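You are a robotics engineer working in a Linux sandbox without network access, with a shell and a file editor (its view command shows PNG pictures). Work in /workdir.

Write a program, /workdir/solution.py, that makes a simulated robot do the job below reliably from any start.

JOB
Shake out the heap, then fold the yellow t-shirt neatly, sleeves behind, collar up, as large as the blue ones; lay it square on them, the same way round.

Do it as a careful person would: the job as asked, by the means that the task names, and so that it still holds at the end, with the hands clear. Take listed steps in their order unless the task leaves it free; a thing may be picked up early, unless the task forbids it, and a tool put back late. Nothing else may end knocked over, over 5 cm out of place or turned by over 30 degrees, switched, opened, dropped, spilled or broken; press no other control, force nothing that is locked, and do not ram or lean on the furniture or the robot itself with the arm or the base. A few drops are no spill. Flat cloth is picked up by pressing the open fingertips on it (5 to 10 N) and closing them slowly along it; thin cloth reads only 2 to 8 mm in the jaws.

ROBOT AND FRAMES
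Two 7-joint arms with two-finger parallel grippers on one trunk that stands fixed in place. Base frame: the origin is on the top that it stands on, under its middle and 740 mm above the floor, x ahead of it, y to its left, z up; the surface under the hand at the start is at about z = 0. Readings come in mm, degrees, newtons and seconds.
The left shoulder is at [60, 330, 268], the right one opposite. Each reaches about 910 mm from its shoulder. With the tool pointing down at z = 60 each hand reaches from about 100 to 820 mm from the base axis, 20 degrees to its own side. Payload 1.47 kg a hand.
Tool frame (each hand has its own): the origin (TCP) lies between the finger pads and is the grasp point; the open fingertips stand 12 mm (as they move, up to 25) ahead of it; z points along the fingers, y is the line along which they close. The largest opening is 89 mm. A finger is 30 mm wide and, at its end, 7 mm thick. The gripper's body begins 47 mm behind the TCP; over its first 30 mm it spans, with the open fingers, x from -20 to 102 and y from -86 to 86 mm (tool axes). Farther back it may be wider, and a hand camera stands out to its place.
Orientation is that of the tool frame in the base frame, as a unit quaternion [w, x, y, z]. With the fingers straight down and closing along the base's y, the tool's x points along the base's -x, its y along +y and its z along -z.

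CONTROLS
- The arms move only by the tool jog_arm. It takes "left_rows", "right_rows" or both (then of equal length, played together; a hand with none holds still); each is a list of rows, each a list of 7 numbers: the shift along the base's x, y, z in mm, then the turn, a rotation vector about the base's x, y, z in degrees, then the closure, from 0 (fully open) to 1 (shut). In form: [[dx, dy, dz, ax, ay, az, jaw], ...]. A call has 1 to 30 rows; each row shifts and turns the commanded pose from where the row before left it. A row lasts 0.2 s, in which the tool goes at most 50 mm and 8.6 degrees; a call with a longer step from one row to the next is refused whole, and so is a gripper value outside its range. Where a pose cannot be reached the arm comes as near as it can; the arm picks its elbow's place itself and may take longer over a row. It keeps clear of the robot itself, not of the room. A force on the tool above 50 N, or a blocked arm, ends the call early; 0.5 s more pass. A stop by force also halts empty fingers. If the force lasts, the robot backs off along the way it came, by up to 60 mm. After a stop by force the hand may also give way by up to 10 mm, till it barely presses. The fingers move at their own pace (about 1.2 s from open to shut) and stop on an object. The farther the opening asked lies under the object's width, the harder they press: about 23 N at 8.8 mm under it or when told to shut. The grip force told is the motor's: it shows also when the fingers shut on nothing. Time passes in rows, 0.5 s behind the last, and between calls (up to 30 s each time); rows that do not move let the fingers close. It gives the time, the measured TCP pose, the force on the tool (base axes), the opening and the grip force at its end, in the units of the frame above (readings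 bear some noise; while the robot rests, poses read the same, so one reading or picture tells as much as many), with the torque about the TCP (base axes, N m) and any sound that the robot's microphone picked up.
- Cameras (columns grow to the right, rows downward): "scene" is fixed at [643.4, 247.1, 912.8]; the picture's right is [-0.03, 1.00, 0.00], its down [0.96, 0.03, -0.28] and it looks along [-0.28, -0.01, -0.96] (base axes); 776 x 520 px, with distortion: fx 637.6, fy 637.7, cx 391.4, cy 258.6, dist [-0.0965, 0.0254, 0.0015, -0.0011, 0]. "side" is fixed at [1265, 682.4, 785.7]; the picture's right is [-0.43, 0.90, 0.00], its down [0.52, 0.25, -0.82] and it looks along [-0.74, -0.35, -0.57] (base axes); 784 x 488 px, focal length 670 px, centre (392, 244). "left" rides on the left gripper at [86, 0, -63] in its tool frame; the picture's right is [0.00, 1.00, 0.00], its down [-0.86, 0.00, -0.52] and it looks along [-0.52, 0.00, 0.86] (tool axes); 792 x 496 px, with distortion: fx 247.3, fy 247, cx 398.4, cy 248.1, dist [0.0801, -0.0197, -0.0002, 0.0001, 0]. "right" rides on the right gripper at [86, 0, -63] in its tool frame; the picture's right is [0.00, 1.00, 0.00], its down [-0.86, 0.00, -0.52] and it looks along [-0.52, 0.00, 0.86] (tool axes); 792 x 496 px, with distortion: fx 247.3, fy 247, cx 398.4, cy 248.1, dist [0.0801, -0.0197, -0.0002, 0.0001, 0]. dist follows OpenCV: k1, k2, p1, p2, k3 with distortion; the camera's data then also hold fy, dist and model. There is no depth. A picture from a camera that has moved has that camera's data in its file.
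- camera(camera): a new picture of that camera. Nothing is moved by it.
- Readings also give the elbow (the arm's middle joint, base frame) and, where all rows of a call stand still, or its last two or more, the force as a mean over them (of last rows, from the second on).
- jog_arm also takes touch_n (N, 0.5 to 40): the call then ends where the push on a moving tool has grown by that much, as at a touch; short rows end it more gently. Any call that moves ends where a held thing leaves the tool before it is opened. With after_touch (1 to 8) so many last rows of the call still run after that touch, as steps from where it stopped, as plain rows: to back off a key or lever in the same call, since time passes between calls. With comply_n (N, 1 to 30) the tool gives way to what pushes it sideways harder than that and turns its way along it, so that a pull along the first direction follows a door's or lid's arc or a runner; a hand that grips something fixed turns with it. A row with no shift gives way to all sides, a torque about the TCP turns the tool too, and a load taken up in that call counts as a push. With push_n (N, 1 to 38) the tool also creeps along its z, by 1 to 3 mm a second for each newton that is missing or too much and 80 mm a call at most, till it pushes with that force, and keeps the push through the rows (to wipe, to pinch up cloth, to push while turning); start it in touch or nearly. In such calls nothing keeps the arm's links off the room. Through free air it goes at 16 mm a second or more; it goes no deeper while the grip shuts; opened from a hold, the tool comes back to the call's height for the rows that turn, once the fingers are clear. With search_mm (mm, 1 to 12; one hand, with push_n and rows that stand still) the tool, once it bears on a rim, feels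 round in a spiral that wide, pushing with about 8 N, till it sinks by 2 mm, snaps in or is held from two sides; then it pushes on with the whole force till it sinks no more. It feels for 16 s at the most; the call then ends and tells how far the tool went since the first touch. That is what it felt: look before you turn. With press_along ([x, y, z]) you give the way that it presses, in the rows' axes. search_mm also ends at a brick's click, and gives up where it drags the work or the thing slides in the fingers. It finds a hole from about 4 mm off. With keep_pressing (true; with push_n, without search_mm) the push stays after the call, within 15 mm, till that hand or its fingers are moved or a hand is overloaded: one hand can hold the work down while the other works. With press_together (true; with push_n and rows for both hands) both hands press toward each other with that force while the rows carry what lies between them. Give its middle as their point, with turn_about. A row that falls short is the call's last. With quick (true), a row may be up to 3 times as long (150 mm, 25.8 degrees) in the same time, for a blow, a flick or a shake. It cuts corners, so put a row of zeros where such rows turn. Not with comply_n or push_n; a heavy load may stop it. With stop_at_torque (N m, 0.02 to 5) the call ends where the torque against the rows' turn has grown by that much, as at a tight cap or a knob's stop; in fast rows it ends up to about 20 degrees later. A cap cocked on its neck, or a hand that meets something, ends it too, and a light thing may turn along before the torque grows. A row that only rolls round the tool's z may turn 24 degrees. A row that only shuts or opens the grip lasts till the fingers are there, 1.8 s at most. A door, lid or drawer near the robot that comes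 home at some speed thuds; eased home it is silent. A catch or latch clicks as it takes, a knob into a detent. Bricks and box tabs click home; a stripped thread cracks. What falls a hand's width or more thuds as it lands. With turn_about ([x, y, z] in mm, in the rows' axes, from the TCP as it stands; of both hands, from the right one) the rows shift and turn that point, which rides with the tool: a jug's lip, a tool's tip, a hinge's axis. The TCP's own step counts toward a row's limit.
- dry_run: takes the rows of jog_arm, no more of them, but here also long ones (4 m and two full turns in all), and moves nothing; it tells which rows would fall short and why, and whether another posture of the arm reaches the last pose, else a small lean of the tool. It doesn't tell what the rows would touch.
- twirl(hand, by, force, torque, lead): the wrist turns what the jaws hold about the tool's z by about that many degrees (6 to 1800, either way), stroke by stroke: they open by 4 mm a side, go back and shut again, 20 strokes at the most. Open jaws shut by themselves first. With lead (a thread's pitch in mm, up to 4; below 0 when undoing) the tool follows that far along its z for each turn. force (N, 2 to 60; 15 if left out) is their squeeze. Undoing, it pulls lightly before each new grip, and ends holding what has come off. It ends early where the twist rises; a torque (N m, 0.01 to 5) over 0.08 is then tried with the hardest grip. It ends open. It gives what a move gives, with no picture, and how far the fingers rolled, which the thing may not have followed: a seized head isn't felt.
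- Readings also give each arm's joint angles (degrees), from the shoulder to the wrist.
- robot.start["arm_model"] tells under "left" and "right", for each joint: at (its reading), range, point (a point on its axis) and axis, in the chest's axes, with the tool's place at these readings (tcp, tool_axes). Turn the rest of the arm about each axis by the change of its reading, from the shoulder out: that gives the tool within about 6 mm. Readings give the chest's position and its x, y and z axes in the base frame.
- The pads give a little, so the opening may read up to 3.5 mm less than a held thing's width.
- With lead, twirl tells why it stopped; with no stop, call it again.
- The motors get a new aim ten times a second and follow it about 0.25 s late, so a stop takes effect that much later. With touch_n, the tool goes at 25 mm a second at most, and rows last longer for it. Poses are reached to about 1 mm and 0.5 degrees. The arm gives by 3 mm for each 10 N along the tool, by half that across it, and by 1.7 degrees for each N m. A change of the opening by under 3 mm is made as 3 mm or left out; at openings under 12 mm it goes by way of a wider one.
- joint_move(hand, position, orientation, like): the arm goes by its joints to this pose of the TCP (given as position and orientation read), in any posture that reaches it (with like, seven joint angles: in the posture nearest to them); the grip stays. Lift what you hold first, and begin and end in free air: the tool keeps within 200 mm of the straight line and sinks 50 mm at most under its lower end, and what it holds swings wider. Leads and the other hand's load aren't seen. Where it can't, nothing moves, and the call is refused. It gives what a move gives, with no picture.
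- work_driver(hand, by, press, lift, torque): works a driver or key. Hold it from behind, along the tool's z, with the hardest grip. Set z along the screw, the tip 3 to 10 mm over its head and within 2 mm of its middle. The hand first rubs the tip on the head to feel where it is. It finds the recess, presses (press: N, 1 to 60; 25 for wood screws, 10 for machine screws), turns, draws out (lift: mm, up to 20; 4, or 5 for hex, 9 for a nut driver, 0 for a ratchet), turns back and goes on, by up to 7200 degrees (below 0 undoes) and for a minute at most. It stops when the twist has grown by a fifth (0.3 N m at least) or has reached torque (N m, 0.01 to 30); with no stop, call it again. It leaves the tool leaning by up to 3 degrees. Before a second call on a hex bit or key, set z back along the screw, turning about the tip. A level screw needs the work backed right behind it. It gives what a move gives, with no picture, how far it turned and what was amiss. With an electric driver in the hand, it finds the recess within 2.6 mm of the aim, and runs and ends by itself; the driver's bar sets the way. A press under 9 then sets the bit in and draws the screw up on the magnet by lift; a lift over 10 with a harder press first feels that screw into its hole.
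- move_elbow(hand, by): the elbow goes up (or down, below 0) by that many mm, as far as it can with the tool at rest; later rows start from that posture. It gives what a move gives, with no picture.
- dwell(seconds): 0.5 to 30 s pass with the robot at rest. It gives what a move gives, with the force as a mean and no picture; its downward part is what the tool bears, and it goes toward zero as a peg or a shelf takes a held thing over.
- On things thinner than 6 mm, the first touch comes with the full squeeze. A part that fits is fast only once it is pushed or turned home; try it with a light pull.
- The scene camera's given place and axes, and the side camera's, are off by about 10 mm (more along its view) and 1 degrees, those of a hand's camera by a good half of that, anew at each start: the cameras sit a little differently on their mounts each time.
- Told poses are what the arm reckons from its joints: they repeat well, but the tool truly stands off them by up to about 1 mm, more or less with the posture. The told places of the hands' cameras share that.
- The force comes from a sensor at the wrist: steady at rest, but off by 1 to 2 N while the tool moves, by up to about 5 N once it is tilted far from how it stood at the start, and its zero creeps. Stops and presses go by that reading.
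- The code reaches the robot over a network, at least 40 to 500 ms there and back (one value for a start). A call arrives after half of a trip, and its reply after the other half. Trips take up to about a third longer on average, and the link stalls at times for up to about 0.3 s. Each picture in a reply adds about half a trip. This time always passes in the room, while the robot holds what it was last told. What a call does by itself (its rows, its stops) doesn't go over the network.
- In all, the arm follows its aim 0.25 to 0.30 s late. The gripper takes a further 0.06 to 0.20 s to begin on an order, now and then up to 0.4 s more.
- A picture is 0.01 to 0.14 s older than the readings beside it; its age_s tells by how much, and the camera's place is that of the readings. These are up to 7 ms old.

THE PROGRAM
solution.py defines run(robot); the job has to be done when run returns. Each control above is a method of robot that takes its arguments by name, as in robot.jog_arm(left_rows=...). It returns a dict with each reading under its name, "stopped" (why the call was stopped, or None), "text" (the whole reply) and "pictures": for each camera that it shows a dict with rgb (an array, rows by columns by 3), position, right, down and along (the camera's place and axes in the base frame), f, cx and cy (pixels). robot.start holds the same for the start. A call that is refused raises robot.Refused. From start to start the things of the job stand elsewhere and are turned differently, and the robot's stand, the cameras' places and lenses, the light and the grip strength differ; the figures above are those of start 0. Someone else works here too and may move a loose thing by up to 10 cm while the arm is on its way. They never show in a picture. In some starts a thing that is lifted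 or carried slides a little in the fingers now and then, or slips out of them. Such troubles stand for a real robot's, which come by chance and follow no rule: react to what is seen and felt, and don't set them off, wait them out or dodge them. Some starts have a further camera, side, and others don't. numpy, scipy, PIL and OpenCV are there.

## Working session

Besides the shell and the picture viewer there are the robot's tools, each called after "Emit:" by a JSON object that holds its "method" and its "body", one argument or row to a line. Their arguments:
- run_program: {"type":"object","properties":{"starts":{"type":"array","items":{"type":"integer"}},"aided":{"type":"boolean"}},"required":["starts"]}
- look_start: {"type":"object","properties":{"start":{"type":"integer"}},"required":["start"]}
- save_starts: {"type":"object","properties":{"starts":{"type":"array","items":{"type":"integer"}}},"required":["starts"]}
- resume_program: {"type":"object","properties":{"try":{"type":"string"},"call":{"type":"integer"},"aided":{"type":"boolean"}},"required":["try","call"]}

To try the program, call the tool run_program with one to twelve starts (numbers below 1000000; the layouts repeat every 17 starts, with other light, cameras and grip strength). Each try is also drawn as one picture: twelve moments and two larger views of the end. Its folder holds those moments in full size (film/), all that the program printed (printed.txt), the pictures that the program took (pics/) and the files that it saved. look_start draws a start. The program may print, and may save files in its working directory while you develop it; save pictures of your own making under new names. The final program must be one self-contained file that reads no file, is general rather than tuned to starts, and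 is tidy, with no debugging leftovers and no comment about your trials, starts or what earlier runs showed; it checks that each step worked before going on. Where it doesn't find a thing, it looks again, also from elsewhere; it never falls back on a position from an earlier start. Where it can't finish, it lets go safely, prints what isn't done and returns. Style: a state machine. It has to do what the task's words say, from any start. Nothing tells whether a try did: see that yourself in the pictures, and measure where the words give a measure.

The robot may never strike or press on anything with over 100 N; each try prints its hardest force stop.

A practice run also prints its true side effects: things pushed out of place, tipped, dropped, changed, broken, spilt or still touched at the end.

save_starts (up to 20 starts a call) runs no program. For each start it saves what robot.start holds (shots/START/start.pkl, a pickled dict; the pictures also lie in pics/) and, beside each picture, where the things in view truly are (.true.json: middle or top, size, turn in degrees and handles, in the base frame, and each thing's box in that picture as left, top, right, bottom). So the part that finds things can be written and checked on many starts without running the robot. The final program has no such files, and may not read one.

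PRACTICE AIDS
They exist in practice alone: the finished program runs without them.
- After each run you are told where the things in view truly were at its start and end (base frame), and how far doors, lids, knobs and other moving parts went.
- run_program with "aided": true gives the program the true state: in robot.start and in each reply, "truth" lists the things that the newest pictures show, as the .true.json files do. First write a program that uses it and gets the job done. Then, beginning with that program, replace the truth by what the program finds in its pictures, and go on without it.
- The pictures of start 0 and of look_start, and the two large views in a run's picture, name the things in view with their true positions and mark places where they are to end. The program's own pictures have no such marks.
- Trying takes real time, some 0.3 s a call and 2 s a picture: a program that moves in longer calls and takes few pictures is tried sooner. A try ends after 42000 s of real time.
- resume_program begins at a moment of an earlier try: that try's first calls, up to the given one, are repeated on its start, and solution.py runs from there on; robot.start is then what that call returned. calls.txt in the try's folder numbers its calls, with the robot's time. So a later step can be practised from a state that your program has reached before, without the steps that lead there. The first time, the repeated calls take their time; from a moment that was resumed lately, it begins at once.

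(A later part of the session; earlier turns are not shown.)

```bash
cd /workdir; cat src/f_plans.py
```

```text
# ---------------------------------------------------------------- planning the folds

BULGE = 20.0            # the last fold and the way to the pile make the shirt this much wider
SINGLY = 6.0            # a side's fold comes out this much wider where one hand makes it
CREASE_ROLL = 34.0      # the length of cloth that the last fold takes up
STROKE = 28.0           # how far the fingers stroke on after letting go
# The arc of a fold: the shares of the way, of the height and of the hand's turn, and how far the fingers lean back.
FOLD_ARC = ((0.1, 0.48, 0.05, 0), (0.25, 0.9, 0.22, 5), (0.5, 1, 0.6, 14), (0.75, 0.87, 0.9, 20), (0.9, 0.43, 1, 24))


def leaning_key(place, yaw, back, base, loose, roam=(0, 0, 0, 0)):
    """A key with the fingers leaning along back. Far from the arm's foot the reach decides the lean instead."""
    forced = easy_lean(place - base)
    return Key(place, yaw, np.add(loose, (forced, forced, 0)), back * max(1 - forced / 30, 0), roam)


def closing_keys(place, yaw, ahead, base, swing=15, stroke=STROKE):
    """Set the cloth down with the fingers leaning back, stroke on ahead and leave."""
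    down = leaning_key(place, yaw, -24 * ahead, base, (26, 26, swing))
    beyond = place + stroke * ahead
    return [down, Key(beyond + 2 * UP, yaw, lean=down.lean), leaning_key(beyond + HOVER * UP, yaw, -12 * ahead, base, (35, 35, swing + 10))]


def fold_keys(grip, yaw, base, target, highest, pull):
    """Carry an edge over to the target, turning it as its mirror image turns and pulling it along the crease.
    The arc is as low as lets the cloth peel off the table without dragging."""
    way = target - grip.held
    height, crease = min(0.8 * max(norm(way[:2]) / 2, 28), highest), bearing(way) + 90
    twist, ahead = wrap(2 * (crease - bearing(grip.outward) - 90)), heading(2 * crease - bearing(grip.outward))
    arc = [leaning_key(grip.held + share * way + rise * height * UP + min(5 * share, 1) * pull, yaw + turned * twist,
                       -lean * ahead, base, (12 + lean + 0.12 * rise * height, 28, 15 + abs(twist) / 6))
           for share, rise, turned, lean in FOLD_ARC]
    return arc + closing_keys(target + pull / 2, yaw + twist, ahead, base, 15 + abs(twist) / 9)


def side_profile(outline, frame, side):
    """Places up the shirt, and how far out its edge lies at each."""
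    ups = np.arange(14, 432, 8.0)
    return ups, np.array([outline.extent(frame.at((0, up)), side * frame.side) for up in ups])


def hem_line(outline, frame, outs):
    """How far up the frame the hem lies, at these distances from the middle."""
    return 100 - np.median([outline.extent(frame.at((out, 100)), -frame.up) for out in outs])


class Folder:
    """Plans the folds from the shirt's outline."""

    def __init__(self, handler, size):
        self.handler, self.size, self.width = handler, size, size[0] - BULGE

    def plan(self, targets):
        """The course that takes one grip or two to their targets, or None."""
        for _, grips in self.handler.hands_for(list(targets)):
            course = self.handler.plan(grips, lambda hand, yaw: fold_keys(
                grips[hand], yaw, self.handler.bases[hand], *targets[grips[hand]]))
            if course:
                return course
        return None

    def side(self, outline, frame, side, line, second, stopgaps=()):
        """Courses that fold a side in along a line: by its hem and its sleeve, at once if both hands can reach,
        or else by where it still sticks out most. A single hand may take the edge as much farther up as a stopgap tells."""
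        def reach(up):
            return outline.extent(frame.at((0, up)), side * frame.side)

        def target(up, depth, height, inward=0.0):
            edge = frame.at((side * reach(up), up))
            grip = Grip(edge + (self.handler.room.ground(edge) + 3) * UP, side * frame.side, depth)
            if reach(up) < line + 10 or self.handler.footing(grip.middle, 30) < 18:
                return {}
            held = side * frame.local(grip.held)[0]
            return {grip: (frame.at((side * min(2 * (line - inward) - held, held - 10), up)) + height * UP, 100, 0 * UP)}

        def singly(up, depth, height):
            targets = (target(up + shift, depth, height, SINGLY * (up == hem)) for shift in (0, *stopgaps))
            return first_of(map(self.plan, filter(None, targets)))

        ups, outs = side_profile(outline, frame, side)
        hem = hem_line(outline, frame, side * (line - np.array([15, 30]))) + 16
        sleeve, worst = (outs - 500 * (np.abs(ups - SLEEVE_TIP[1] - 5) > 55)).argmax(), (outs - ups / 20).argmax()
        edges = [edge for edge in ((hem, 9, 11), (ups[sleeve], 12, 11 + 12 * second)) if reach(edge[0]) > line + 28]
        edges = edges or [(ups[worst] + 4, np.clip((outs[worst] - line) / 2.2, 8, 11), 13)]
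        both = {**target(*edges[0]), **target(*edges[1])} if len(edges) == 2 else {}
        course = self.plan(both) if len(both) == 2 else None
        courses = [course] if course else [singly(*edge) for edge in edges]
        if not all(courses):
            raise NoWay("the arms cannot fold the side in where the shirt lies")
        return courses

    def half(self, outline, frame):
        """The course that brings the shoulders over onto the hem, and where the folded shirt will lie."""
        (ups, right), (_, left) = (side_profile(outline, frame, side) for side in (1, -1))
        slope, offset = np.polyfit(ups[2:-3], (right - left)[2:-3] / 2, 1)
        frame = Frame(frame.at((offset, 0)), frame.angle - np.degrees(slope))
        hem = hem_line(outline, frame, (-80, -40, 0, 40, 80))
        top = 200 + np.mean([outline.extent(frame.at((side * NECK_SIDE[0], 200)), frame.up) for side in (1, -1)])
        crease = min(top - self.size[1], (hem + top) / 2) - CREASE_ROLL / 2
        targets = {}
        for side in (1, -1):
            outward = heading(frame.angle - 45 * side)
            grip = Grip(outline.tip(frame.at((side * self.size[0] / 2, top - 25)), outward) + 6 * UP, outward, 13)
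            out, up = frame.local(grip.held)
            targets[grip] = frame.at((out, 2 * crease - up)) + 22 * UP, 68, 10 * side * frame.side
        course = self.plan(targets)
        if course is None:
            raise NoWay("the arms cannot fold the shirt in half where it lies")
        return course, Box(frame.at((0, crease - self.size[1] / 2 + 18)), frame.angle + 180, self.size)

    def cost(self, frames):
        """Roughly how hard the three folds are for shirts that lie flat in these frames."""
        def paths(held, targets):
            return [frames.at([a, np.add(a, b) / 2, b]) + [[0, 0, 5], [0, 0, 60], [0, 0, 15]] for a, b in zip(held, targets)]

        def both(a, b):
            return np.minimum(self.handler.pair_cost(a, b), self.handler.pair_cost(b, a))

        cost = both(*paths([(85, 425), (-85, 425)], [(85, 20), (-85, 20)]))
        for side in (1, -1):
            pair = paths([(side * 150, 16), (side * 235, 345)], [(side * 30, 16), (side * -55, 345)])
            singly = sum(np.minimum(*(reach.path_cost(path) for reach in self.handler.reach.values())) for path in pair)
            cost = cost + np.minimum(both(*pair), singly + HANDLING)
        return cost


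# ---------------------------------------------------------------- planning the way of the folded shirt to the pile

DRAW_UP_TO = 300.0
DRAG = 25.0             # the folded shirt is drawn this far along the pile after it is set down, to straighten it
SHOULDER_DEPTH = 22.0   # the hem may show from under the shoulders, so the jaws must reach well in to hold both
GYRATION = 86.0         # how far from its middle the friction under the folded shirt acts
SPREAD = 4.0            # each of two hands pulls this far outward to keep the edge between them taut


def line_angle(left, right):
    """How far the line from the right hand to the left one is turned from that of the shoulders."""
    return wrap(bearing(left - right) - 90)


Gate = collections.namedtuple("Gate", "hand middle way")


def gateway(feet, start, goal):
    """The gate between the pole and an arm's foot that a way leads through, and its direction there; or None."""
    for hand, foot in feet.items():
        across = unit(np.cross(UP, foot))
        before, after = across @ start, across @ goal
        if before * after < 0 and -10 < (start + (goal - start) * before / (before - after)) @ unit(foot) < norm(foot) + 150:
            return Gate(hand, foot / 2, across * np.sign(after))
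    return None


def trailed(packet, held, target):
    """Where a folded shirt comes to lie that is drawn straight to a target by one point: it follows like a trailer."""
    lever, way = at_height(held - packet.origin, 0), at_height(target - held, 0)
    askew = np.radians(wrap(bearing(way) - bearing(lever)))
    turn = askew - 2 * np.arctan(np.tan(askew / 2) * np.exp(-norm(way) * norm(lever) / (GYRATION ** 2 + lever @ lever)))
    return Box(target - spin(turn * UP) @ lever, packet.angle + np.degrees(turn), packet.size)


Move = collections.namedtuple("Move", "course goal lifted")


class Carrier:
    """The hands draw the folded shirt onto the pile by an edge. Where they cannot, they lift it by its shoulders
    and lay it down, crease first, on the pile or short of it, from where it can be drawn on."""
    LANDINGS = ((0, 0), (0, 0), (40, 0), (80, 0), (120, 25), (120, -25), (250, 0))      # how short, how much turned

    def __init__(self, handler, size):
        self.handler, self.room, self.size = handler, handler.room, size

    def misfit(self, packet):
        """How far the worst edge of the folded shirt lies from the pile's."""
        corners = self.room.pile.local(packet.corners())
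        return max(np.abs(corners.max(0) - self.size / 2).max(), np.abs(corners.min(0) + self.size / 2).max())

    def cost(self, packets):
        """Roughly how hard it is to lift folded shirts that lie so, with the hands the right way round for the pile."""
        pile, costs = self.room.pile, []
        for side in (1, -1):
            left, right = (packets.at([(out, 100), (out, -50), (out, -95)]) + np.outer([10, 190, 280], UP)
                           for out in (85 * side, -85 * side))
            crossed = np.maximum(abs(line_angle(side * pile.side, 0 * UP)) - 80, 0) / 15
            costs.append(self.handler.pair_cost(left, right) + crossed ** 2)
        return np.minimum(*costs) + norm(packets.origin - pile.origin) / 400

    def grip(self, edge, outward, depth):
        """A grip of the folded shirt's edge; None where the fingers would meet a flank of the pile."""
        outside = self.room.pile.outside(edge - np.outer([-10, depth, 2 * depth + 10], outward))
        on_pile = outside[-1] < -18
        return Grip(edge + (10 + on_pile * self.room.pile.height) * UP, outward, depth, 25) if on_pile or outside.min() > 26 else None

    def edge_grips(self, outline, packet):
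        """Grips along the upper edge."""
        edges = [packet.at((out, outline.extent(packet.at((out, 0)), packet.up)))
                 for out in np.linspace(-1, 1, 9) * min(packet.size[0] / 2 - 32, 75)]
        return list(filter(None, (self.grip(edge, packet.up, 15) for edge in edges)))

    def shoulder_holds(self, outline, packet):
        """Ways for the hands to take the two corners at the collar."""
        ways = {side: heading(packet.angle - 45 * side) for side in (1, -1)}
        corners = [self.grip(outline.tip(packet.at(packet.size / 2 * (side, 1)), way), way, SHOULDER_DEPTH) for side, way in ways.items()]
        holds = self.handler.hands_for(corners) if all(corners) else []
        return [grips for cost, grips in holds if cost < holds[0][0] + 12 and self.handler.plan(grips, lambda hand, yaw: [])]

    def plan(self, outline, packet):
        """The next move toward the pile."""
        pile, misfit, draw = self.room.pile, self.misfit(packet), self.draw(outline, packet)
        if draw and self.misfit(draw.goal) < 0.3 * misfit + 12 and misfit < DRAW_UP_TO:
            return draw
        for (short, turn), grips in itertools.product(self.LANDINGS, self.shoulder_holds(outline, packet)):
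            goal = Box(pile.origin + short * heading(pile.angle + turn / 2), pile.angle + turn, packet.size)
            if self.misfit(goal) < max(misfit - 20, 20) and self.has_room(goal):
                course = self.handler.plan(grips, functools.partial(self.lift_keys, grips, packet, goal))
                if course and (not short or self.draw(drawn(goal.corners()), goal)):
                    return Move(course, goal, True)
        if draw:
            return draw
        raise NoWay("the arms cannot bring the folded shirt to the pile from there")

    def has_room(self, packets):
        edges = np.r_[CORNERS, (CORNERS + np.roll(CORNERS, 1, 0)) / 2] * packets.size / 2
        return self.handler.free(packets.at(edges), 30, 500).min() > -12

    def lift_keys(self, grips, packet, goal, hand, yaw):
        """Lift till the shirt hangs, set its crease down just beyond the goal's far edge and draw it down into place.
        It passes a gate edge on; the arm that has to reach round the pole follows, and keeps its wrist near the gate."""
        grip, base, ground = grips[hand], self.handler.bases[hand], self.room.ground
        local, line = packet.local(grip.held), line_angle(grips["left"].held, grips["right"].held)
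        hang, turn = packet.size[1] / 2 + local[1], wrap(line + goal.angle - packet.angle) - line
        low, far, near = ground(packet.origin), ground(goal.at((0, -80))), ground(goal.at(local))
        top, gate = hang + max(low, far) + 25, gateway(self.handler.bases, packet.origin, goal.at((0, 60)))

        def key(frame, turned, back, z, roam=(0, 0, 0, 0)):
            place = frame.at(local + [SPREAD * np.sign(local[0]), -back]) + z * UP
            beyond = at_height(place - gate.middle, 0) if gate and gate.hand != hand and frame is goal else 0 * UP
            return Key(place, yaw + turned, np.array([15, 28, 25]) + np.array([0.2, 0.14, 0.1]) * z + easy_lean(place - base) * np.array([1, 1, 0]),
                       unit(beyond) * min(0.15 * norm(beyond), 45), roam)

        keys = [key(packet, 0, 0.2 * hang, 0.35 * hang + low), key(packet, 0, 0.7 * hang, 0.9 * hang + low, (20, 20, 0, 6)),
                key(packet, 0, 0.9 * hang, top, (50, 50, 0, 15))]
        for step in (-130, 0) if gate else ():
            turned = line_angle(gate.way if gate.hand == "left" else -gate.way, 0 * UP) - line
            keys.append(key(Frame(gate.middle + step * gate.way, packet.angle + turned), turned, local[1], top + 30, (90, 90, 40, 35)))
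        keys += [key(goal, turn, hang + DRAG, top, (12, 12, 8, 4)), key(goal, turn, hang + DRAG, 0.88 * hang + far),
                 key(goal, turn, 0.55 * hang + DRAG, 0.45 * hang + max(far, near)), key(goal, turn, 10 + DRAG, near + 34)]
        ahead = heading(bearing(grip.outward) + turn)
        return keys + closing_keys(key(goal, turn, -4, near + 18).position, yaw + turn, ahead, base, 35, 0.8 * grip.opening)
< truncated lines 252-282 >
...ip.held - start.origin)) > 0.6:
                    cost = 3 + norm(way) / 20 + (start.local(grip.held)[0] / 40) ** 2 + 3 * (quarter == 0)
                    yield cost, [grip], start, trailed(start, grip.held, target)

    @staticmethod
    def can_steer(start, goal, *grips):
        """Whether both grips pull, and neither would have to push, on the arc from start to goal."""
        stage = start.toward(goal, np.float64(0.01))
        (aside, ahead), ends = start.local(stage.origin), start.local(np.array([grip.held for grip in grips]))
        moment = GYRATION ** 2 * np.radians(stage.angle - start.angle) + ends[0, 1] * aside
        return np.ptp(ends[:, 0]) > 105 and ends[0, 0] * ahead < moment < ends[1, 0] * ahead and abs(aside) < 0.7 * ahead

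    def draw_keys(self, grips, start, goal, hand, yaw):
        """Raise the edge to just over the pile and draw it along: by two hands on an arc, by one straight."""
        grip, base = grips[hand], self.handler.bases[hand]
        local, shares = start.local(grip.held), np.linspace(0, 1, 3 + int(norm(goal.origin - start.origin) / 80))
        stages = start.toward(goal, shares)
        places = (stages.at([local + [SPREAD * np.sign(local[0]), 0]])[:, 0] if len(grips) == 2
                  else start.at(local) + np.outer(shares, goal.at(local) - start.at(local))) + (self.room.pile.height + 18) * UP
        keys = [leaning_key(place, yaw + angle - start.angle, -20 * heading(angle), base, (25, 28, 25))
                for place, angle in zip(places[:-1], stages.angle)]
        return keys + closing_keys(places[-1], yaw + stages.angle[-1] - start.angle, goal.up, base, 25)


# ---------------------------------------------------------------- planning where and how the shirt is laid out

SLACK, DIAGONAL = 20.0, 40.0    # the hands are so much wider apart than the cloth lies; they hold its corners at this slant


class Hold:
    """A way to hold the shirt up: how near it brings it to lying flat, how far apart the hands are at most,
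    how far and how wide the cloth hangs, where on the laid cloth it is likely to be taken next,
    and how far it is drawn along in laying it down."""

    def __init__(self, worth, span, hang, width, next_grips, trail=None):
        self.worth, self.span, self.hang, self.width, self.next_grips = worth, span, hang, width, next_grips
        self.trail = trail or hang + 70


# By the parts in the hands: hem corners (H), sleeve tips (S), shoulders (A).
HOLDS = {"HH": Hold(1.0, 315, 450, 340, [(150, 15), (-150, 15)]),
         "AA": Hold(0.62, 300, 410, 400, [(150, 400), (-150, 400)]),
         "SS": Hold(0.55, 460, 380, 400, [(120, 370), (-120, 370)]),
         "AS": Hold(0.55, 380, 400, 400, [(140, 390), (-140, 390)]),
         "HS": Hold(0.5, 460, 380, 440, [(170, 60), (100, 340)]),
         "AH": Hold(0.42, 450, 380, 440, [(170, 60), (100, 340)])}
ONE_HAND = Hold(0.25, 0, 520, 220, [(0, 40), (0, 480)])
# Only the hem is laid out, wherever there is room, for the hands to swap its corners.
SWAP = Hold(0.93, 315, 450, 340, HOLDS["HH"].next_grips, trail=210)


class Laying:
    """A way to lay out the hanging cloth by drawing it along: the spot, the side of it (1, -1) at which
    the left hand ends, and the share of the cloth's length that it is lifted by. May stand for many spots."""
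    SHARES = np.array([1, 0.7, 0.35, 0.08, 0])

    def __init__(self, room, hold, spot, side, lift):
        self.room, self.hold, self.spot, self.side, self.lift = room, hold, spot, side, lift

    def end(self, hand):
        return self.side if hand == "left" else -self.side

    def footprint(self):
        """Points on which the cloth should come to lie."""
        hold = self.hold
        return self.spot.at(ring(0 * UP, 0.6)[:, :2] * (hold.width + 100 * (hold.span > 0), hold.trail) + (0, hold.trail / 2 - 30))

    def path(self, hand, span):
        """A hand's places from the top down."""
        outs = self.end(hand) * (span + SLACK * (self.SHARES > 0)) / 2 * (span > 0)
        places = self.spot.at(np.c_[outs, 15 + np.minimum(self.SHARES * (self.hold.hang + 70), self.hold.trail)])
        heights = np.maximum(self.SHARES * self.lift * self.hold.hang, self.room.ground(places)) + 8 + 4 * (self.SHARES > 0)
        return places + heights[..., None] * UP

    def keys(self, bases, grips, span, hand, yaw):
        """Rise in three keys, move apart, come down the path, stroke on and leave.
        The jaws turn square to the hanging cloth, and then to the slant at which a corner is laid down."""
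        grip, base, path = grips[hand], bases[hand], self.path(hand, span)
        middle, top = np.mean([grip.held for grip in grips.values()], 0), self.path(hand, 0)[0]
        if len(grips) == 2:
            line = line_angle(grips["left"].held, grips["right"].held)
            turn, slant = line_angle(self.side * self.spot.side, 0 * UP) - line, DIAGONAL * self.end(hand)
            square = turn + wrap(2 * (line - yaw - 90)) / 2
        else:
            turn, slant = wrap(bearing(path[-1] - base) - bearing(grip.held - base)), 0
            square = turn + wrap(2 * (self.spot.angle - yaw - 90 - turn)) / 2
        out = unit(grip.held - middle) * np.clip(norm(grip.held - middle) - 4, 0, span / 2)
        gate, swing = gateway(bases, middle, top), 0 if self.hold in (HOLDS["HH"], SWAP) else 35
        centres = middle + np.outer([0.1, 0.55, 1], top - middle)
        if gate:
            centres[:2] = middle, gate.middle
        keys = [Key(at_height(centre + spin(np.radians(share * turn) * UP) @ out, height * top[2]), yaw + share * square,
                    (85 * height, 40 * height + 35, 45 + swing), roam=roam)
                for centre, share, height, roam in zip(centres, (0.1, 0.55, 1), (0.3, 0.8, 1),
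                                                       ((30, 30, 30, 10), (110, 110, 60, 35), (25, 25, 10, 15)))]
        keys.append(Key(path[0], yaw + square))
        keys += [Key(place, yaw + square + (1 - share) * slant, (roll, pitch + easy_lean(path[-1] - base) / 2, 20 + 35 * share + swing))
                 for place, share, roll, pitch in zip(path[1:], self.SHARES[1:], (75, 55, 35), (60, 55, 40))]
        return keys + closing_keys(path[-1], yaw + square + slant, heading(self.spot.angle + 180 + slant), base, 15 + swing)


TRUNK = pattern({1: 108, -1: 108})      # the part of the shirt that stays where it is when the sides are folded in


class Spots:
    """Places all over the table for laying the shirt out. The grips end near a spot's origin, the cloth trails up."""

    def __init__(self, handler, folder, carrier):
        self.handler, self.folder, self.carrier, room, size = handler, folder, carrier, handler.room, carrier.size
        u, v, angle = np.meshgrid(np.arange(room.end - TABLE_LENGTH, room.end, 30.0),
                                  np.arange(room.wall - TABLE_DEPTH, room.wall, 30.0), np.arange(0, 360, 12.0))
        frames = Frame(u.reshape(-1, 1) * room.axes[0] + v.reshape(-1, 1) * room.axes[1], angle.ravel())
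        usable = handler.free(frames.at([(0, 20), (0, 150), (0, 260)]), 0, 500).min(1) > 30
        self.frames = frames = frames[usable]
        outline = pattern()[::3]
        beyond = np.maximum(np.abs(outline[:, 0]) - 135, 0)
        gaps = handler.free(frames.at(outline), 0.7 * beyond, beyond)
        cramped = (np.maximum(25 - gaps, 0) / 14) ** 2 + (np.maximum(25 - handler.free(frames.at(outline)), 0) / 50) ** 2
        roomy = (cramped.max(1) < 40) & (handler.free(frames.at(TRUNK[::3])).min(1) > 0)
        frames = frames[roomy]
        folded = Box(frames.at((0, size[1] / 2 - 10)), frames.angle + 180, size)
        costs = np.full(u.size, 80.0)
        costs[np.flatnonzero(usable)[roomy]] = np.minimum(cramped.max(1)[roomy] + folder.cost(frames) + carrier.cost(folded), 80)
        nearby = ndi.uniform_filter(costs.reshape(u.shape), 3, mode=["nearest", "nearest", "wrap"])
        self.folding = (0.6 * costs + 0.4 * nearby.ravel())[usable]   # how hard the rest of the job is from each spot
        self.holding = {hold: self.holding_after(hold) for hold in (*HOLDS.values(), ONE_HAND)}
        self.home, self.again, self.proven = self.frames[self.folding.argmin()], {}, np.zeros(len(self.folding))
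        self.weigh(0)
        for _ in range(12):
            self.bears_out(self.home)

    def holding_after(self, hold):
        """How hard it is to take the cloth next, after this hold: with the left hand at the first grip, and at the second."""
        places = self.frames.at(hold.next_grips) + 8 * UP
        shaky = (np.maximum(45 - self.handler.footing(places), 0) ** 2).sum(1) / (40 if hold is HOLDS["HH"] else 200)
        return np.minimum([self.handler.pair_cost(places[:, [k]], places[:, [1 - k]]) + shaky for k in (0, 1)], 60)

    def nearness(self, frame, reach=60.0):
        apart = norm(self.frames.origin - frame.origin) ** 2 + (4 * wrap(self.frames.angle - frame.angle)) ** 2
        return np.exp(-apart / reach ** 2)

    def bears_out(self, frame):
        """Whether a spot is what it is taken for: one that counts as fit for folding is rehearsed, if none near has been."""
        nearest = self.nearness(frame).argmax()
        try:
            if self.proven[nearest] < 0.5 and self.folding[nearest] < self.again[1][nearest]:
                self.rehearse(frame)
        except NoWay:
            return False
        return True

    def shun(self, frame):
        self.proven *= 1 - self.nearness(frame, 80)
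        self.weigh(25 * self.nearness(frame, 80))

    def rehearse(self, frame):
        """Plan the folds and the way to the pile in full for a shirt that lies flat in this frame.
        The spots round it count as easier or harder from then on."""
        folds, courses, line = {}, [], self.folder.width / 2
        try:
            if self.handler.free(frame.at(TRUNK)).min() < -15:
                raise NoWay("the shirt does not lie on the bare table")
            for side in (1, -1):
                courses += self.folder.side(drawn(frame.at(pattern(folds))), frame, side, line, bool(folds))
                folds[side] = line
            course, packet = self.folder.half(drawn(frame.at(pattern(folds))), frame)
            courses.append(course)
            while self.carrier.misfit(packet) > 10:
                if len(courses) > 8:
                    raise NoWay("the way to the pile is too long from there")
                move = self.carrier.plan(drawn(packet.corners()), packet)
                courses, packet = courses + [move.course], move.goal
        except NoWay:
            self.shun(frame)
            raise
        self.proven += self.nearness(frame)
        self.weigh((sum(max(course.strain - 3, 0) + 4 for course in courses) - 26) * self.nearness(frame))

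    def weigh(self, extra):
        """Add to the cost of folding at each spot. Then reckon the best spot anew, and the cost of going on from each
        by another laying. The side at which the left hand must end for the back to come up stays the same
        from one laying to the next, unless the hem is laid so that the hands can swap corners."""
        hem, hands = HOLDS["HH"], dict.fromkeys(HANDS)
        self.folding = self.folding + extra
        last = {side: self.layings(hands, hem, {side: self.folding})[0] for side in (1, -1)}
        least, best = min(last.values(), key=by_cost)
        self.folding, self.home, left = self.folding - least, best.spot, {side: last[side][0] - least for side in last}

        def again():
            return {face: HANDLING + np.minimum(self.holding[hem][0] + left[face], self.holding[hem][1] + left[-face]) for face in (1, -1)}

        worse = -best.side
        swapping = {side: again()[side * worse] for side in (1, -1)}
        left[worse] = min(left[worse], *(self.layings(hands, hold, swapping)[0][0] for hold in (hem, SWAP)))
        self.again = again()

    def liking(self, hold, sureness, keeping_side):
        """How much is left to do after a laying from this hold, at each spot, by the side at which the left hand ends."""
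        holding = self.holding[HOLDS["HH"] if hold is SWAP else hold]
        if hold not in (HOLDS["HH"], SWAP):
            astray = norm(self.frames.at((0, 240)) - self.home.at((0, 240)))
            return dict.fromkeys((1, -1), 0.7 * holding.min(0) + 0.1 * holding.max(0) + astray / 50)
        flat = 0 if hold is SWAP else 0.7 if sureness == 1 else 0.25
        after = {1: flat * np.minimum(self.folding, self.again[1]) + (1 - flat) * self.again[1], -1: self.again[-1]}
        return {side: sureness * ((after[side * keeping_side] if keeping_side else (after[1] + after[-1]) / 2) - HANDLING)
                + (1 - sureness) * holding.min(0) for side in (1, -1)}

    def layings(self, grips, hold, liking):
        """A few different layings, the best first, with their costs.
        Liking gives more cost for each spot, by the side of it at which the left hand ends."""
        handler, frames, hands = self.handler, self.frames, list(grips)
        footprint = np.stack(np.meshgrid(np.linspace(-0.5, 0.5, 4) * hold.width, np.linspace(0, max(hold.trail - 50, 330), 5)), -1)
        gaps = handler.free(frames.at(footprint.reshape(-1, 2)), 18, 500 if hold is SWAP else 25)
        cramped = (np.maximum(30 - gaps, 0) ** 2).mean(1) / 60
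        starts = frames.at([(-hold.span / 2, hold.trail + 15), (hold.span / 2, hold.trail + 15)])
        cramped += (np.maximum(60 - handler.room.from_walls(starts), 0) ** 2).sum(1) / 300
        direct = all(grip and not gateway(handler.bases, grip.held, self.home.at((0, 240))) for grip in grips.values())
        options = []
        for side in list(liking)[:len(hands)]:
            base = cramped + liking[side]
            near = np.argsort(base)[:2500]
            for lift, low in ((1, 0), (0.87, 3.5), (0.74, 14)):
                paths = {hand: Laying(handler.room, hold, frames[near], side, lift).path(hand, hold.span)[:, [0, 1, 2, 4]] for hand in hands}
                for hand, path in paths.items() if direct else ():
                    rise = grips[hand].held + np.array([[0.1, 0.1, 0.3], [0.55, 0.55, 0.8]]) * (path[:, :1] - grips[hand].held)
                    paths[hand] = np.concatenate([rise, path], 1)
                hard = handler.pair_cost(paths["left"], paths["right"]) if len(hands) == 2 else handler.reach[hands[0]].path_cost(paths[hands[0]])
                cost = base[near] + low + hard + 60 * (hard > 36)
                options += [(cost[i], Laying(handler.room, hold, frames[near[i]], side, lift)) for i in np.argsort(cost)[:80]]
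        chosen, tried = [], []
        for cost, laying in sorted(options, key=by_cost):
            path = laying.path(hands[0], hold.span)
            if len(chosen) < 5 and all(norm(path - earlier).max() > 70 for earlier in tried):
                tried.append(path)
                chosen.append((cost, laying))
        return chosen
```

```bash
cd /workdir; sed -n 248,286p src/f_plans.py; cat src/g_eyes.py
```

```text
        keys += [key(goal, turn, hang + DRAG, top, (12, 12, 8, 4)), key(goal, turn, hang + DRAG, 0.88 * hang + far),
                 key(goal, turn, 0.55 * hang + DRAG, 0.45 * hang + max(far, near)), key(goal, turn, 10 + DRAG, near + 34)]
        ahead = heading(bearing(grip.outward) + turn)
        return keys + closing_keys(key(goal, turn, -4, near + 18).position, yaw + turn, ahead, base, 35, 0.8 * grip.opening)

    def draw(self, outline, packet):
        """The move that best draws the shirt toward the pile; or None."""
        rated = []
        for cost, grips, start, goal in self.draws(outline, packet):
            end = goal.facing(goal.angle + packet.angle - start.angle)
            if self.misfit(end) < self.misfit(packet) - 5 and self.has_room(start.toward(goal, np.linspace(0.1, 1, 10))):
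                rated.append((cost + (self.misfit(end) / 8) ** 2, grips, start, goal, end))
        for _, grips, start, goal, end in sorted(rated, key=by_cost)[:6]:
            for _, taken in self.handler.hands_for(grips):
                course = self.handler.plan(taken, functools.partial(self.draw_keys, taken, start, goal))
                if course and course.strain < 6:
                    return Move(course, end, False)
        return None

    def draws(self, outline, packet):
        """Ways to draw the shirt by two points of an edge or, a short way, by one:
        their cost, the grips, and the shirt with that edge up before and after."""
        pile = self.room.pile
        for quarter in (0, 90, 180, 270):
            start, goal = (box.facing(box.angle + quarter) for box in (packet, Box(pile.origin, pile.angle, self.size)))
            grips = self.edge_grips(outline, start)
            goal = Box(goal.at((0, np.clip((goal.size - start.size)[1] / 2, 0, 10))), goal.angle, start.size)
            if len(grips) > 1 and self.can_steer(start, goal, grips[0], grips[-1]):
                yield 0, [grips[0], grips[-1]], start, goal
            for grip in grips:
                target = goal.at(start.local(grip.held))
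                for _ in range(3):
                    target = target + 0.8 * (goal.origin - trailed(start, grip.held, target).origin)
                way = at_height(target - grip.held, 0)
                if norm(way) < 280 and min(unit(way) @ start.up, unit(way) @ unit(grip.held - start.origin)) > 0.6:
                    cost = 3 + norm(way) / 20 + (start.local(grip.held)[0] / 40) ** 2 + 3 * (quarter == 0)
                    yield cost, [grip], start, trailed(start, grip.held, target)

    @staticmethod


# ---------------------------------------------------------------- finding the things

PILE_HEIGHT, PACKET_HEIGHT = 41.0, 17.0
ROUNDING = np.array([13.0, 21.0])   # its rounded edges make the pile look so much smaller than it is
SKEW = 2.0                          # a blue shirt's sides run this much askew of its middle line
OVERHANG = 45.0                     # the folded shirt stands out so far over the pile's edge before it sinks
SEAM_CONTRAST = 0.033


def ring(centre, radius):
    """Points on a disc."""
    return at_height(centre, 0) + heading(137.5 * np.arange(60)) * radius * np.sqrt(np.linspace(0, 1, 60))[:, None]


class Eyes:
    """Finds the shirt and the pile, and looks again from elsewhere where they do not show in full."""

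    def __init__(self, handler):
        self.handler, self.room = handler, handler.room
        self.first_sight = None     # the pile and its outline as they were found, and the vantage that they were seen from

    def search(self, colour, least, name):
        """Look over the table, part by part, till a patch of this colour shows. Gives points on it."""
        room = self.room
        views, looks = [self.handler.view(camera) for camera in ("scene", *HANDS)], 0
        for _ in range(10):
            chart = Chart(room.table.origin, 840, views, room, 20, 0, step=4)
            outline = chart.outline(colour, least)
            if outline:
                return outline.points
            cells, unseen = chart.cells[::12, ::12], chart.source[::12, ::12] < 0
            on_table = room.on_table(cells) > 20
            near = norm(cells[on_table][:, None] - cells[on_table]) < 280
            part = near[(near @ ((unseen[on_table] + 0.1) * 0.1 ** looks)).argmax()]
            looks = looks + part
            views = self.handler.survey(cells[on_table][part])[:2] + views[:7]
        raise Unfinished(f"{name} cannot be found")

    def yellow(self, centre, half, views, height, overhang=0.0):
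        """The outline of the yellow cloth in the views, or None. Cloth that overlaps the pile lies higher."""
        outline = Chart(centre, half, views, self.room, height).outline(yellowness, 6000)
        if outline and (self.room.pile.outside(outline.points) < -15).sum() > 12:
            outline = Chart(centre, half, views, self.room, height, overhang).outline(yellowness, 6000)
        return outline

    def hidden_rim(self, outline):
        beyond = outline.rim - 12 * outline.inward
        return beyond[outline.grid.hidden(beyond) & (self.handler.free(beyond, 500, 500) > 0)]

    def shirt(self, points, height):
        """The shirt's outline. It is looked for at the points first."""
        earlier = []
        for attempt in range(5):
            views = self.handler.survey(points)
            outline = self.yellow(points.mean(0), 540, views[:2] + earlier + views[2:], height)
            if outline is None:
                points = self.search(yellowness, 5000, "the yellow shirt")
                continue
            hidden, astray = self.hidden_rim(outline), norm(outline.centre - at_height(points.mean(0), 0)) > 140
            if attempt >= 2 or not (astray or len(hidden) > 4):
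                return outline
            points = np.r_[outline.points[::len(outline.points) // 60], hidden[::len(hidden) // 25 + 1]]
            earlier = views[:2] + earlier
        raise Trouble("the yellow shirt does not show from near")

    def packet(self, centre, views=None):
        """The folded shirt's outline in one view from straight above, and the views taken with that one.
        Views that are given are tried first."""
        sights = []
        for _ in range(4):
            views = views or self.overhead(centre)[1]
            outline = self.yellow(centre, 400, views[:1], PACKET_HEIGHT, OVERHANG)
            if outline:
                doubt = len(self.hidden_rim(outline)) / len(outline.rim) * 10 + norm(outline.centre - centre) / 120
                sights.append((doubt, outline, views))
                if doubt < 0.8 + 0.7 * len(sights):
                    break
            centre, views = (outline or self.shirt(ring(centre, 190), PACKET_HEIGHT)).centre, None
        if not sights:
            raise Trouble("the folded shirt does not show from above")
        return min(sights, key=by_cost)[1:]

    def overhead(self, centre, vantage=None):
        """A vantage as straight above a folded shirt as can be, unless one is given, and the views from there."""
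        points = ring(centre, 175) + 30 * UP
        vantage = vantage or self.handler.vantage(points, plumb=True)
        return vantage, self.handler.survey(points, vantage)

    def pile_chart(self, views, centre):
        return Chart(centre, 330, views, self.room, PILE_HEIGHT - 4)

    def find_pile(self):
        """Measure the pile. The dark seam of its neckline tells which way round it lies."""
        centre, sights = self.search(blueness, 12000, "the pile of blue shirts").mean(0), []
        for _ in range(6):
            vantage, views = self.overhead(centre)
            chart = self.pile_chart(views, centre)
            outline = chart.outline(blueness, 12000)
            if outline is None:
                centre = self.search(blueness, 12000, "the pile of blue shirts").mean(0)
                continue
            box = outline.box(views[0].position, PILE_HEIGHT)
            facings = [Box(box.origin, box.angle + SKEW, box.size, box.height).facing(box.angle + turn) for turn in (0, 90, 180, 270)]
            facings = [Box(pile.origin, pile.angle, pile.size + ROUNDING, pile.height) for pile in facings]
            contrasts = np.array([find_neckline(views, pile, pile.size[1] / 2, PILE_HEIGHT) for pile in facings])
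            doubt = (max(0.025 - np.diff(np.sort(contrasts))[-1], 0) * 160
                     + (chart.at(chart.source, outline.rim - 12 * outline.inward) != 0).mean() * 10
                     + max(0.92 - outline.area / box.size.prod(), 0) * 20 + norm(outline.centre - centre) / 60)
            sights.append((doubt, facings[contrasts.argmax()], outline, vantage))
            centre = outline.centre
            if doubt < 0.2 + 0.3 * len(sights):
                break
        if not sights:
            raise Trouble("the pile does not show from near")
        self.first_sight = min(sights, key=by_cost)[1:]
        self.room.pile = self.first_sight[0]

    def follow_pile(self):
        """Look at the pile again from where it was first seen; it has moved as its bare edges have. Gives the views."""
        (first, outline, vantage), pile = self.first_sight, self.room.pile
        views = self.overhead(pile.origin, vantage)[1]
        chart = self.pile_chart(views[:1], pile.origin)
        blue = ndi.binary_opening(chart.merged(blueness) > 0) & chart.near_table
        covered = (chart.merged(yellowness) > 0) | (chart.source < 0)
        both = ndi.binary_fill_holes(ndi.binary_closing(blue | covered, iterations=3))
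        bare = chart.cells[blue & ~ndi.binary_erosion(both) & ~ndi.binary_dilation(covered, iterations=3)][::4]
        if len(bare) > 10:
            whole = chart.outline(blueness, 0.8 * outline.area)
            moved = [Frame(first.at(first.local(outline.centre) - pile.local(whole.centre)), first.angle)] if whole else []
            fit = fit_pattern(outline, pile.local(bare), [first, *moved])
            self.room.pile = Box(pile.at(fit.local(first.origin)), pile.angle + first.angle - fit.angle, pile.size, pile.height)
        return views

    def aim(self, hand, grip, outline):
        """How far the cloth lies off its outline round a grip, as the hand sees it from just above.
        Where the outline does not fit, as on a high heap, the cloth must at least end near the fingers."""
        chart = Chart(grip.middle, 85, [self.handler.view(hand)], self.room, outline.grid.height, outline.grid.overhang, 1.5)
        yellow = np.sign(chart.merged(yellowness, 0))
        near = (chart.source >= 0) & (np.abs(outline.inside(chart.cells)) < 32)
        cells, signs = chart.cells[near][::2], yellow[near][::2]
        weights = np.exp(-(norm((cells - grip.middle)[:, :2]) / 60) ** 2)
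        line = np.arange(-18, 19, 1.5)
        shifts = np.stack(np.meshgrid(line, line, [0.0]), -1).reshape(-1, 3)
        wrong = np.clip(0.5 - signs * outline.inside(cells - shifts[:, None]) / 4, 0, 1) @ weights / (weights.sum() + 1)
        best = (wrong + norm(shifts) / 1500).argmin()
        if wrong[best] < 0.16:
            return shifts[best]
        across = chart.at(yellow, grip.held + np.outer(np.arange(0, 90, 6), grip.outward))
        if across[0] < 0 or across.min() > 0:
            raise Trouble("the shirt does not lie as it was seen")
        return 0 * UP

    def face(self, frame):
        """Look at the open shirt's neck: 1 where its back is up, -1 where the front neckline shows."""
        for _ in range(3):
            contrast = find_neckline(self.handler.survey(ring(frame.at((0, LENGTH - 40)), 90))[:2], frame, LENGTH, 5)
            if contrast and abs(contrast - SEAM_CONTRAST) > 0.005:
                break
        return -1 if contrast > SEAM_CONTRAST else 1


# ---------------------------------------------------------------- judging how the shirt lies

class Spread:
    """How well the shirt is spread out, by its outline. Its face is 1 with the back up, -1 with the front up
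    and 0 where that cannot be told."""

    def __init__(self, outline, slack):
        self.area, self.frame, self.open, self.flat, self.face = outline.area, None, False, False, 0
        if outline.area < 120000:
            return
        points = pattern()
        guesses = [Frame(outline.centre - 0.52 * LENGTH * heading(angle), angle) for angle in range(0, 360, 30)]
        self.frame = frame = fit_pattern(outline, points, guesses)
        depths, (out, up) = outline.inside(frame.at(points)), np.abs(points).T
        trunk = (out < 120) | ((up > 55) & (up < 245))
        self.open = np.percentile(np.abs(depths[trunk]), 85) < 25
        seen = frame.local(outline.rim)
        self.flaws = [np.abs(depths[trunk]).max() / 20,
                      max(-seen[:, 1].min(), seen[:, 1].max() - LENGTH) / 18,
                      (SLEEVE_TIP[0] - min(seen[:, 0].max(), -seen[:, 0].min())) / 55,
                      -depths[up < 60].min() / 45,
                      (170000 - outline.area) / 18000]
        self.flat = max(self.flaws) < slack


def packet_flaws(outline, views, packet, room):
    """What keeps the folded shirt from being neat; each is over 1 where it will not do."""
    contrast = find_neckline(views, packet, packet.size[1] / 2, room.ground(packet.origin) + PACKET_HEIGHT + 4)
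    corners = packet.corners()[~outline.grid.hidden(packet.corners(-15))]
    return {"size": np.abs(packet.size - room.pile.size).max() / 22,
            "sticking out": packet.outside(outline.rim).max() / 14,
            "corners": np.max(-outline.inside(corners), initial=0) / 40,
            "collar": 0.9 * SEAM_CONTRAST / max(contrast, 1e-3)}
```

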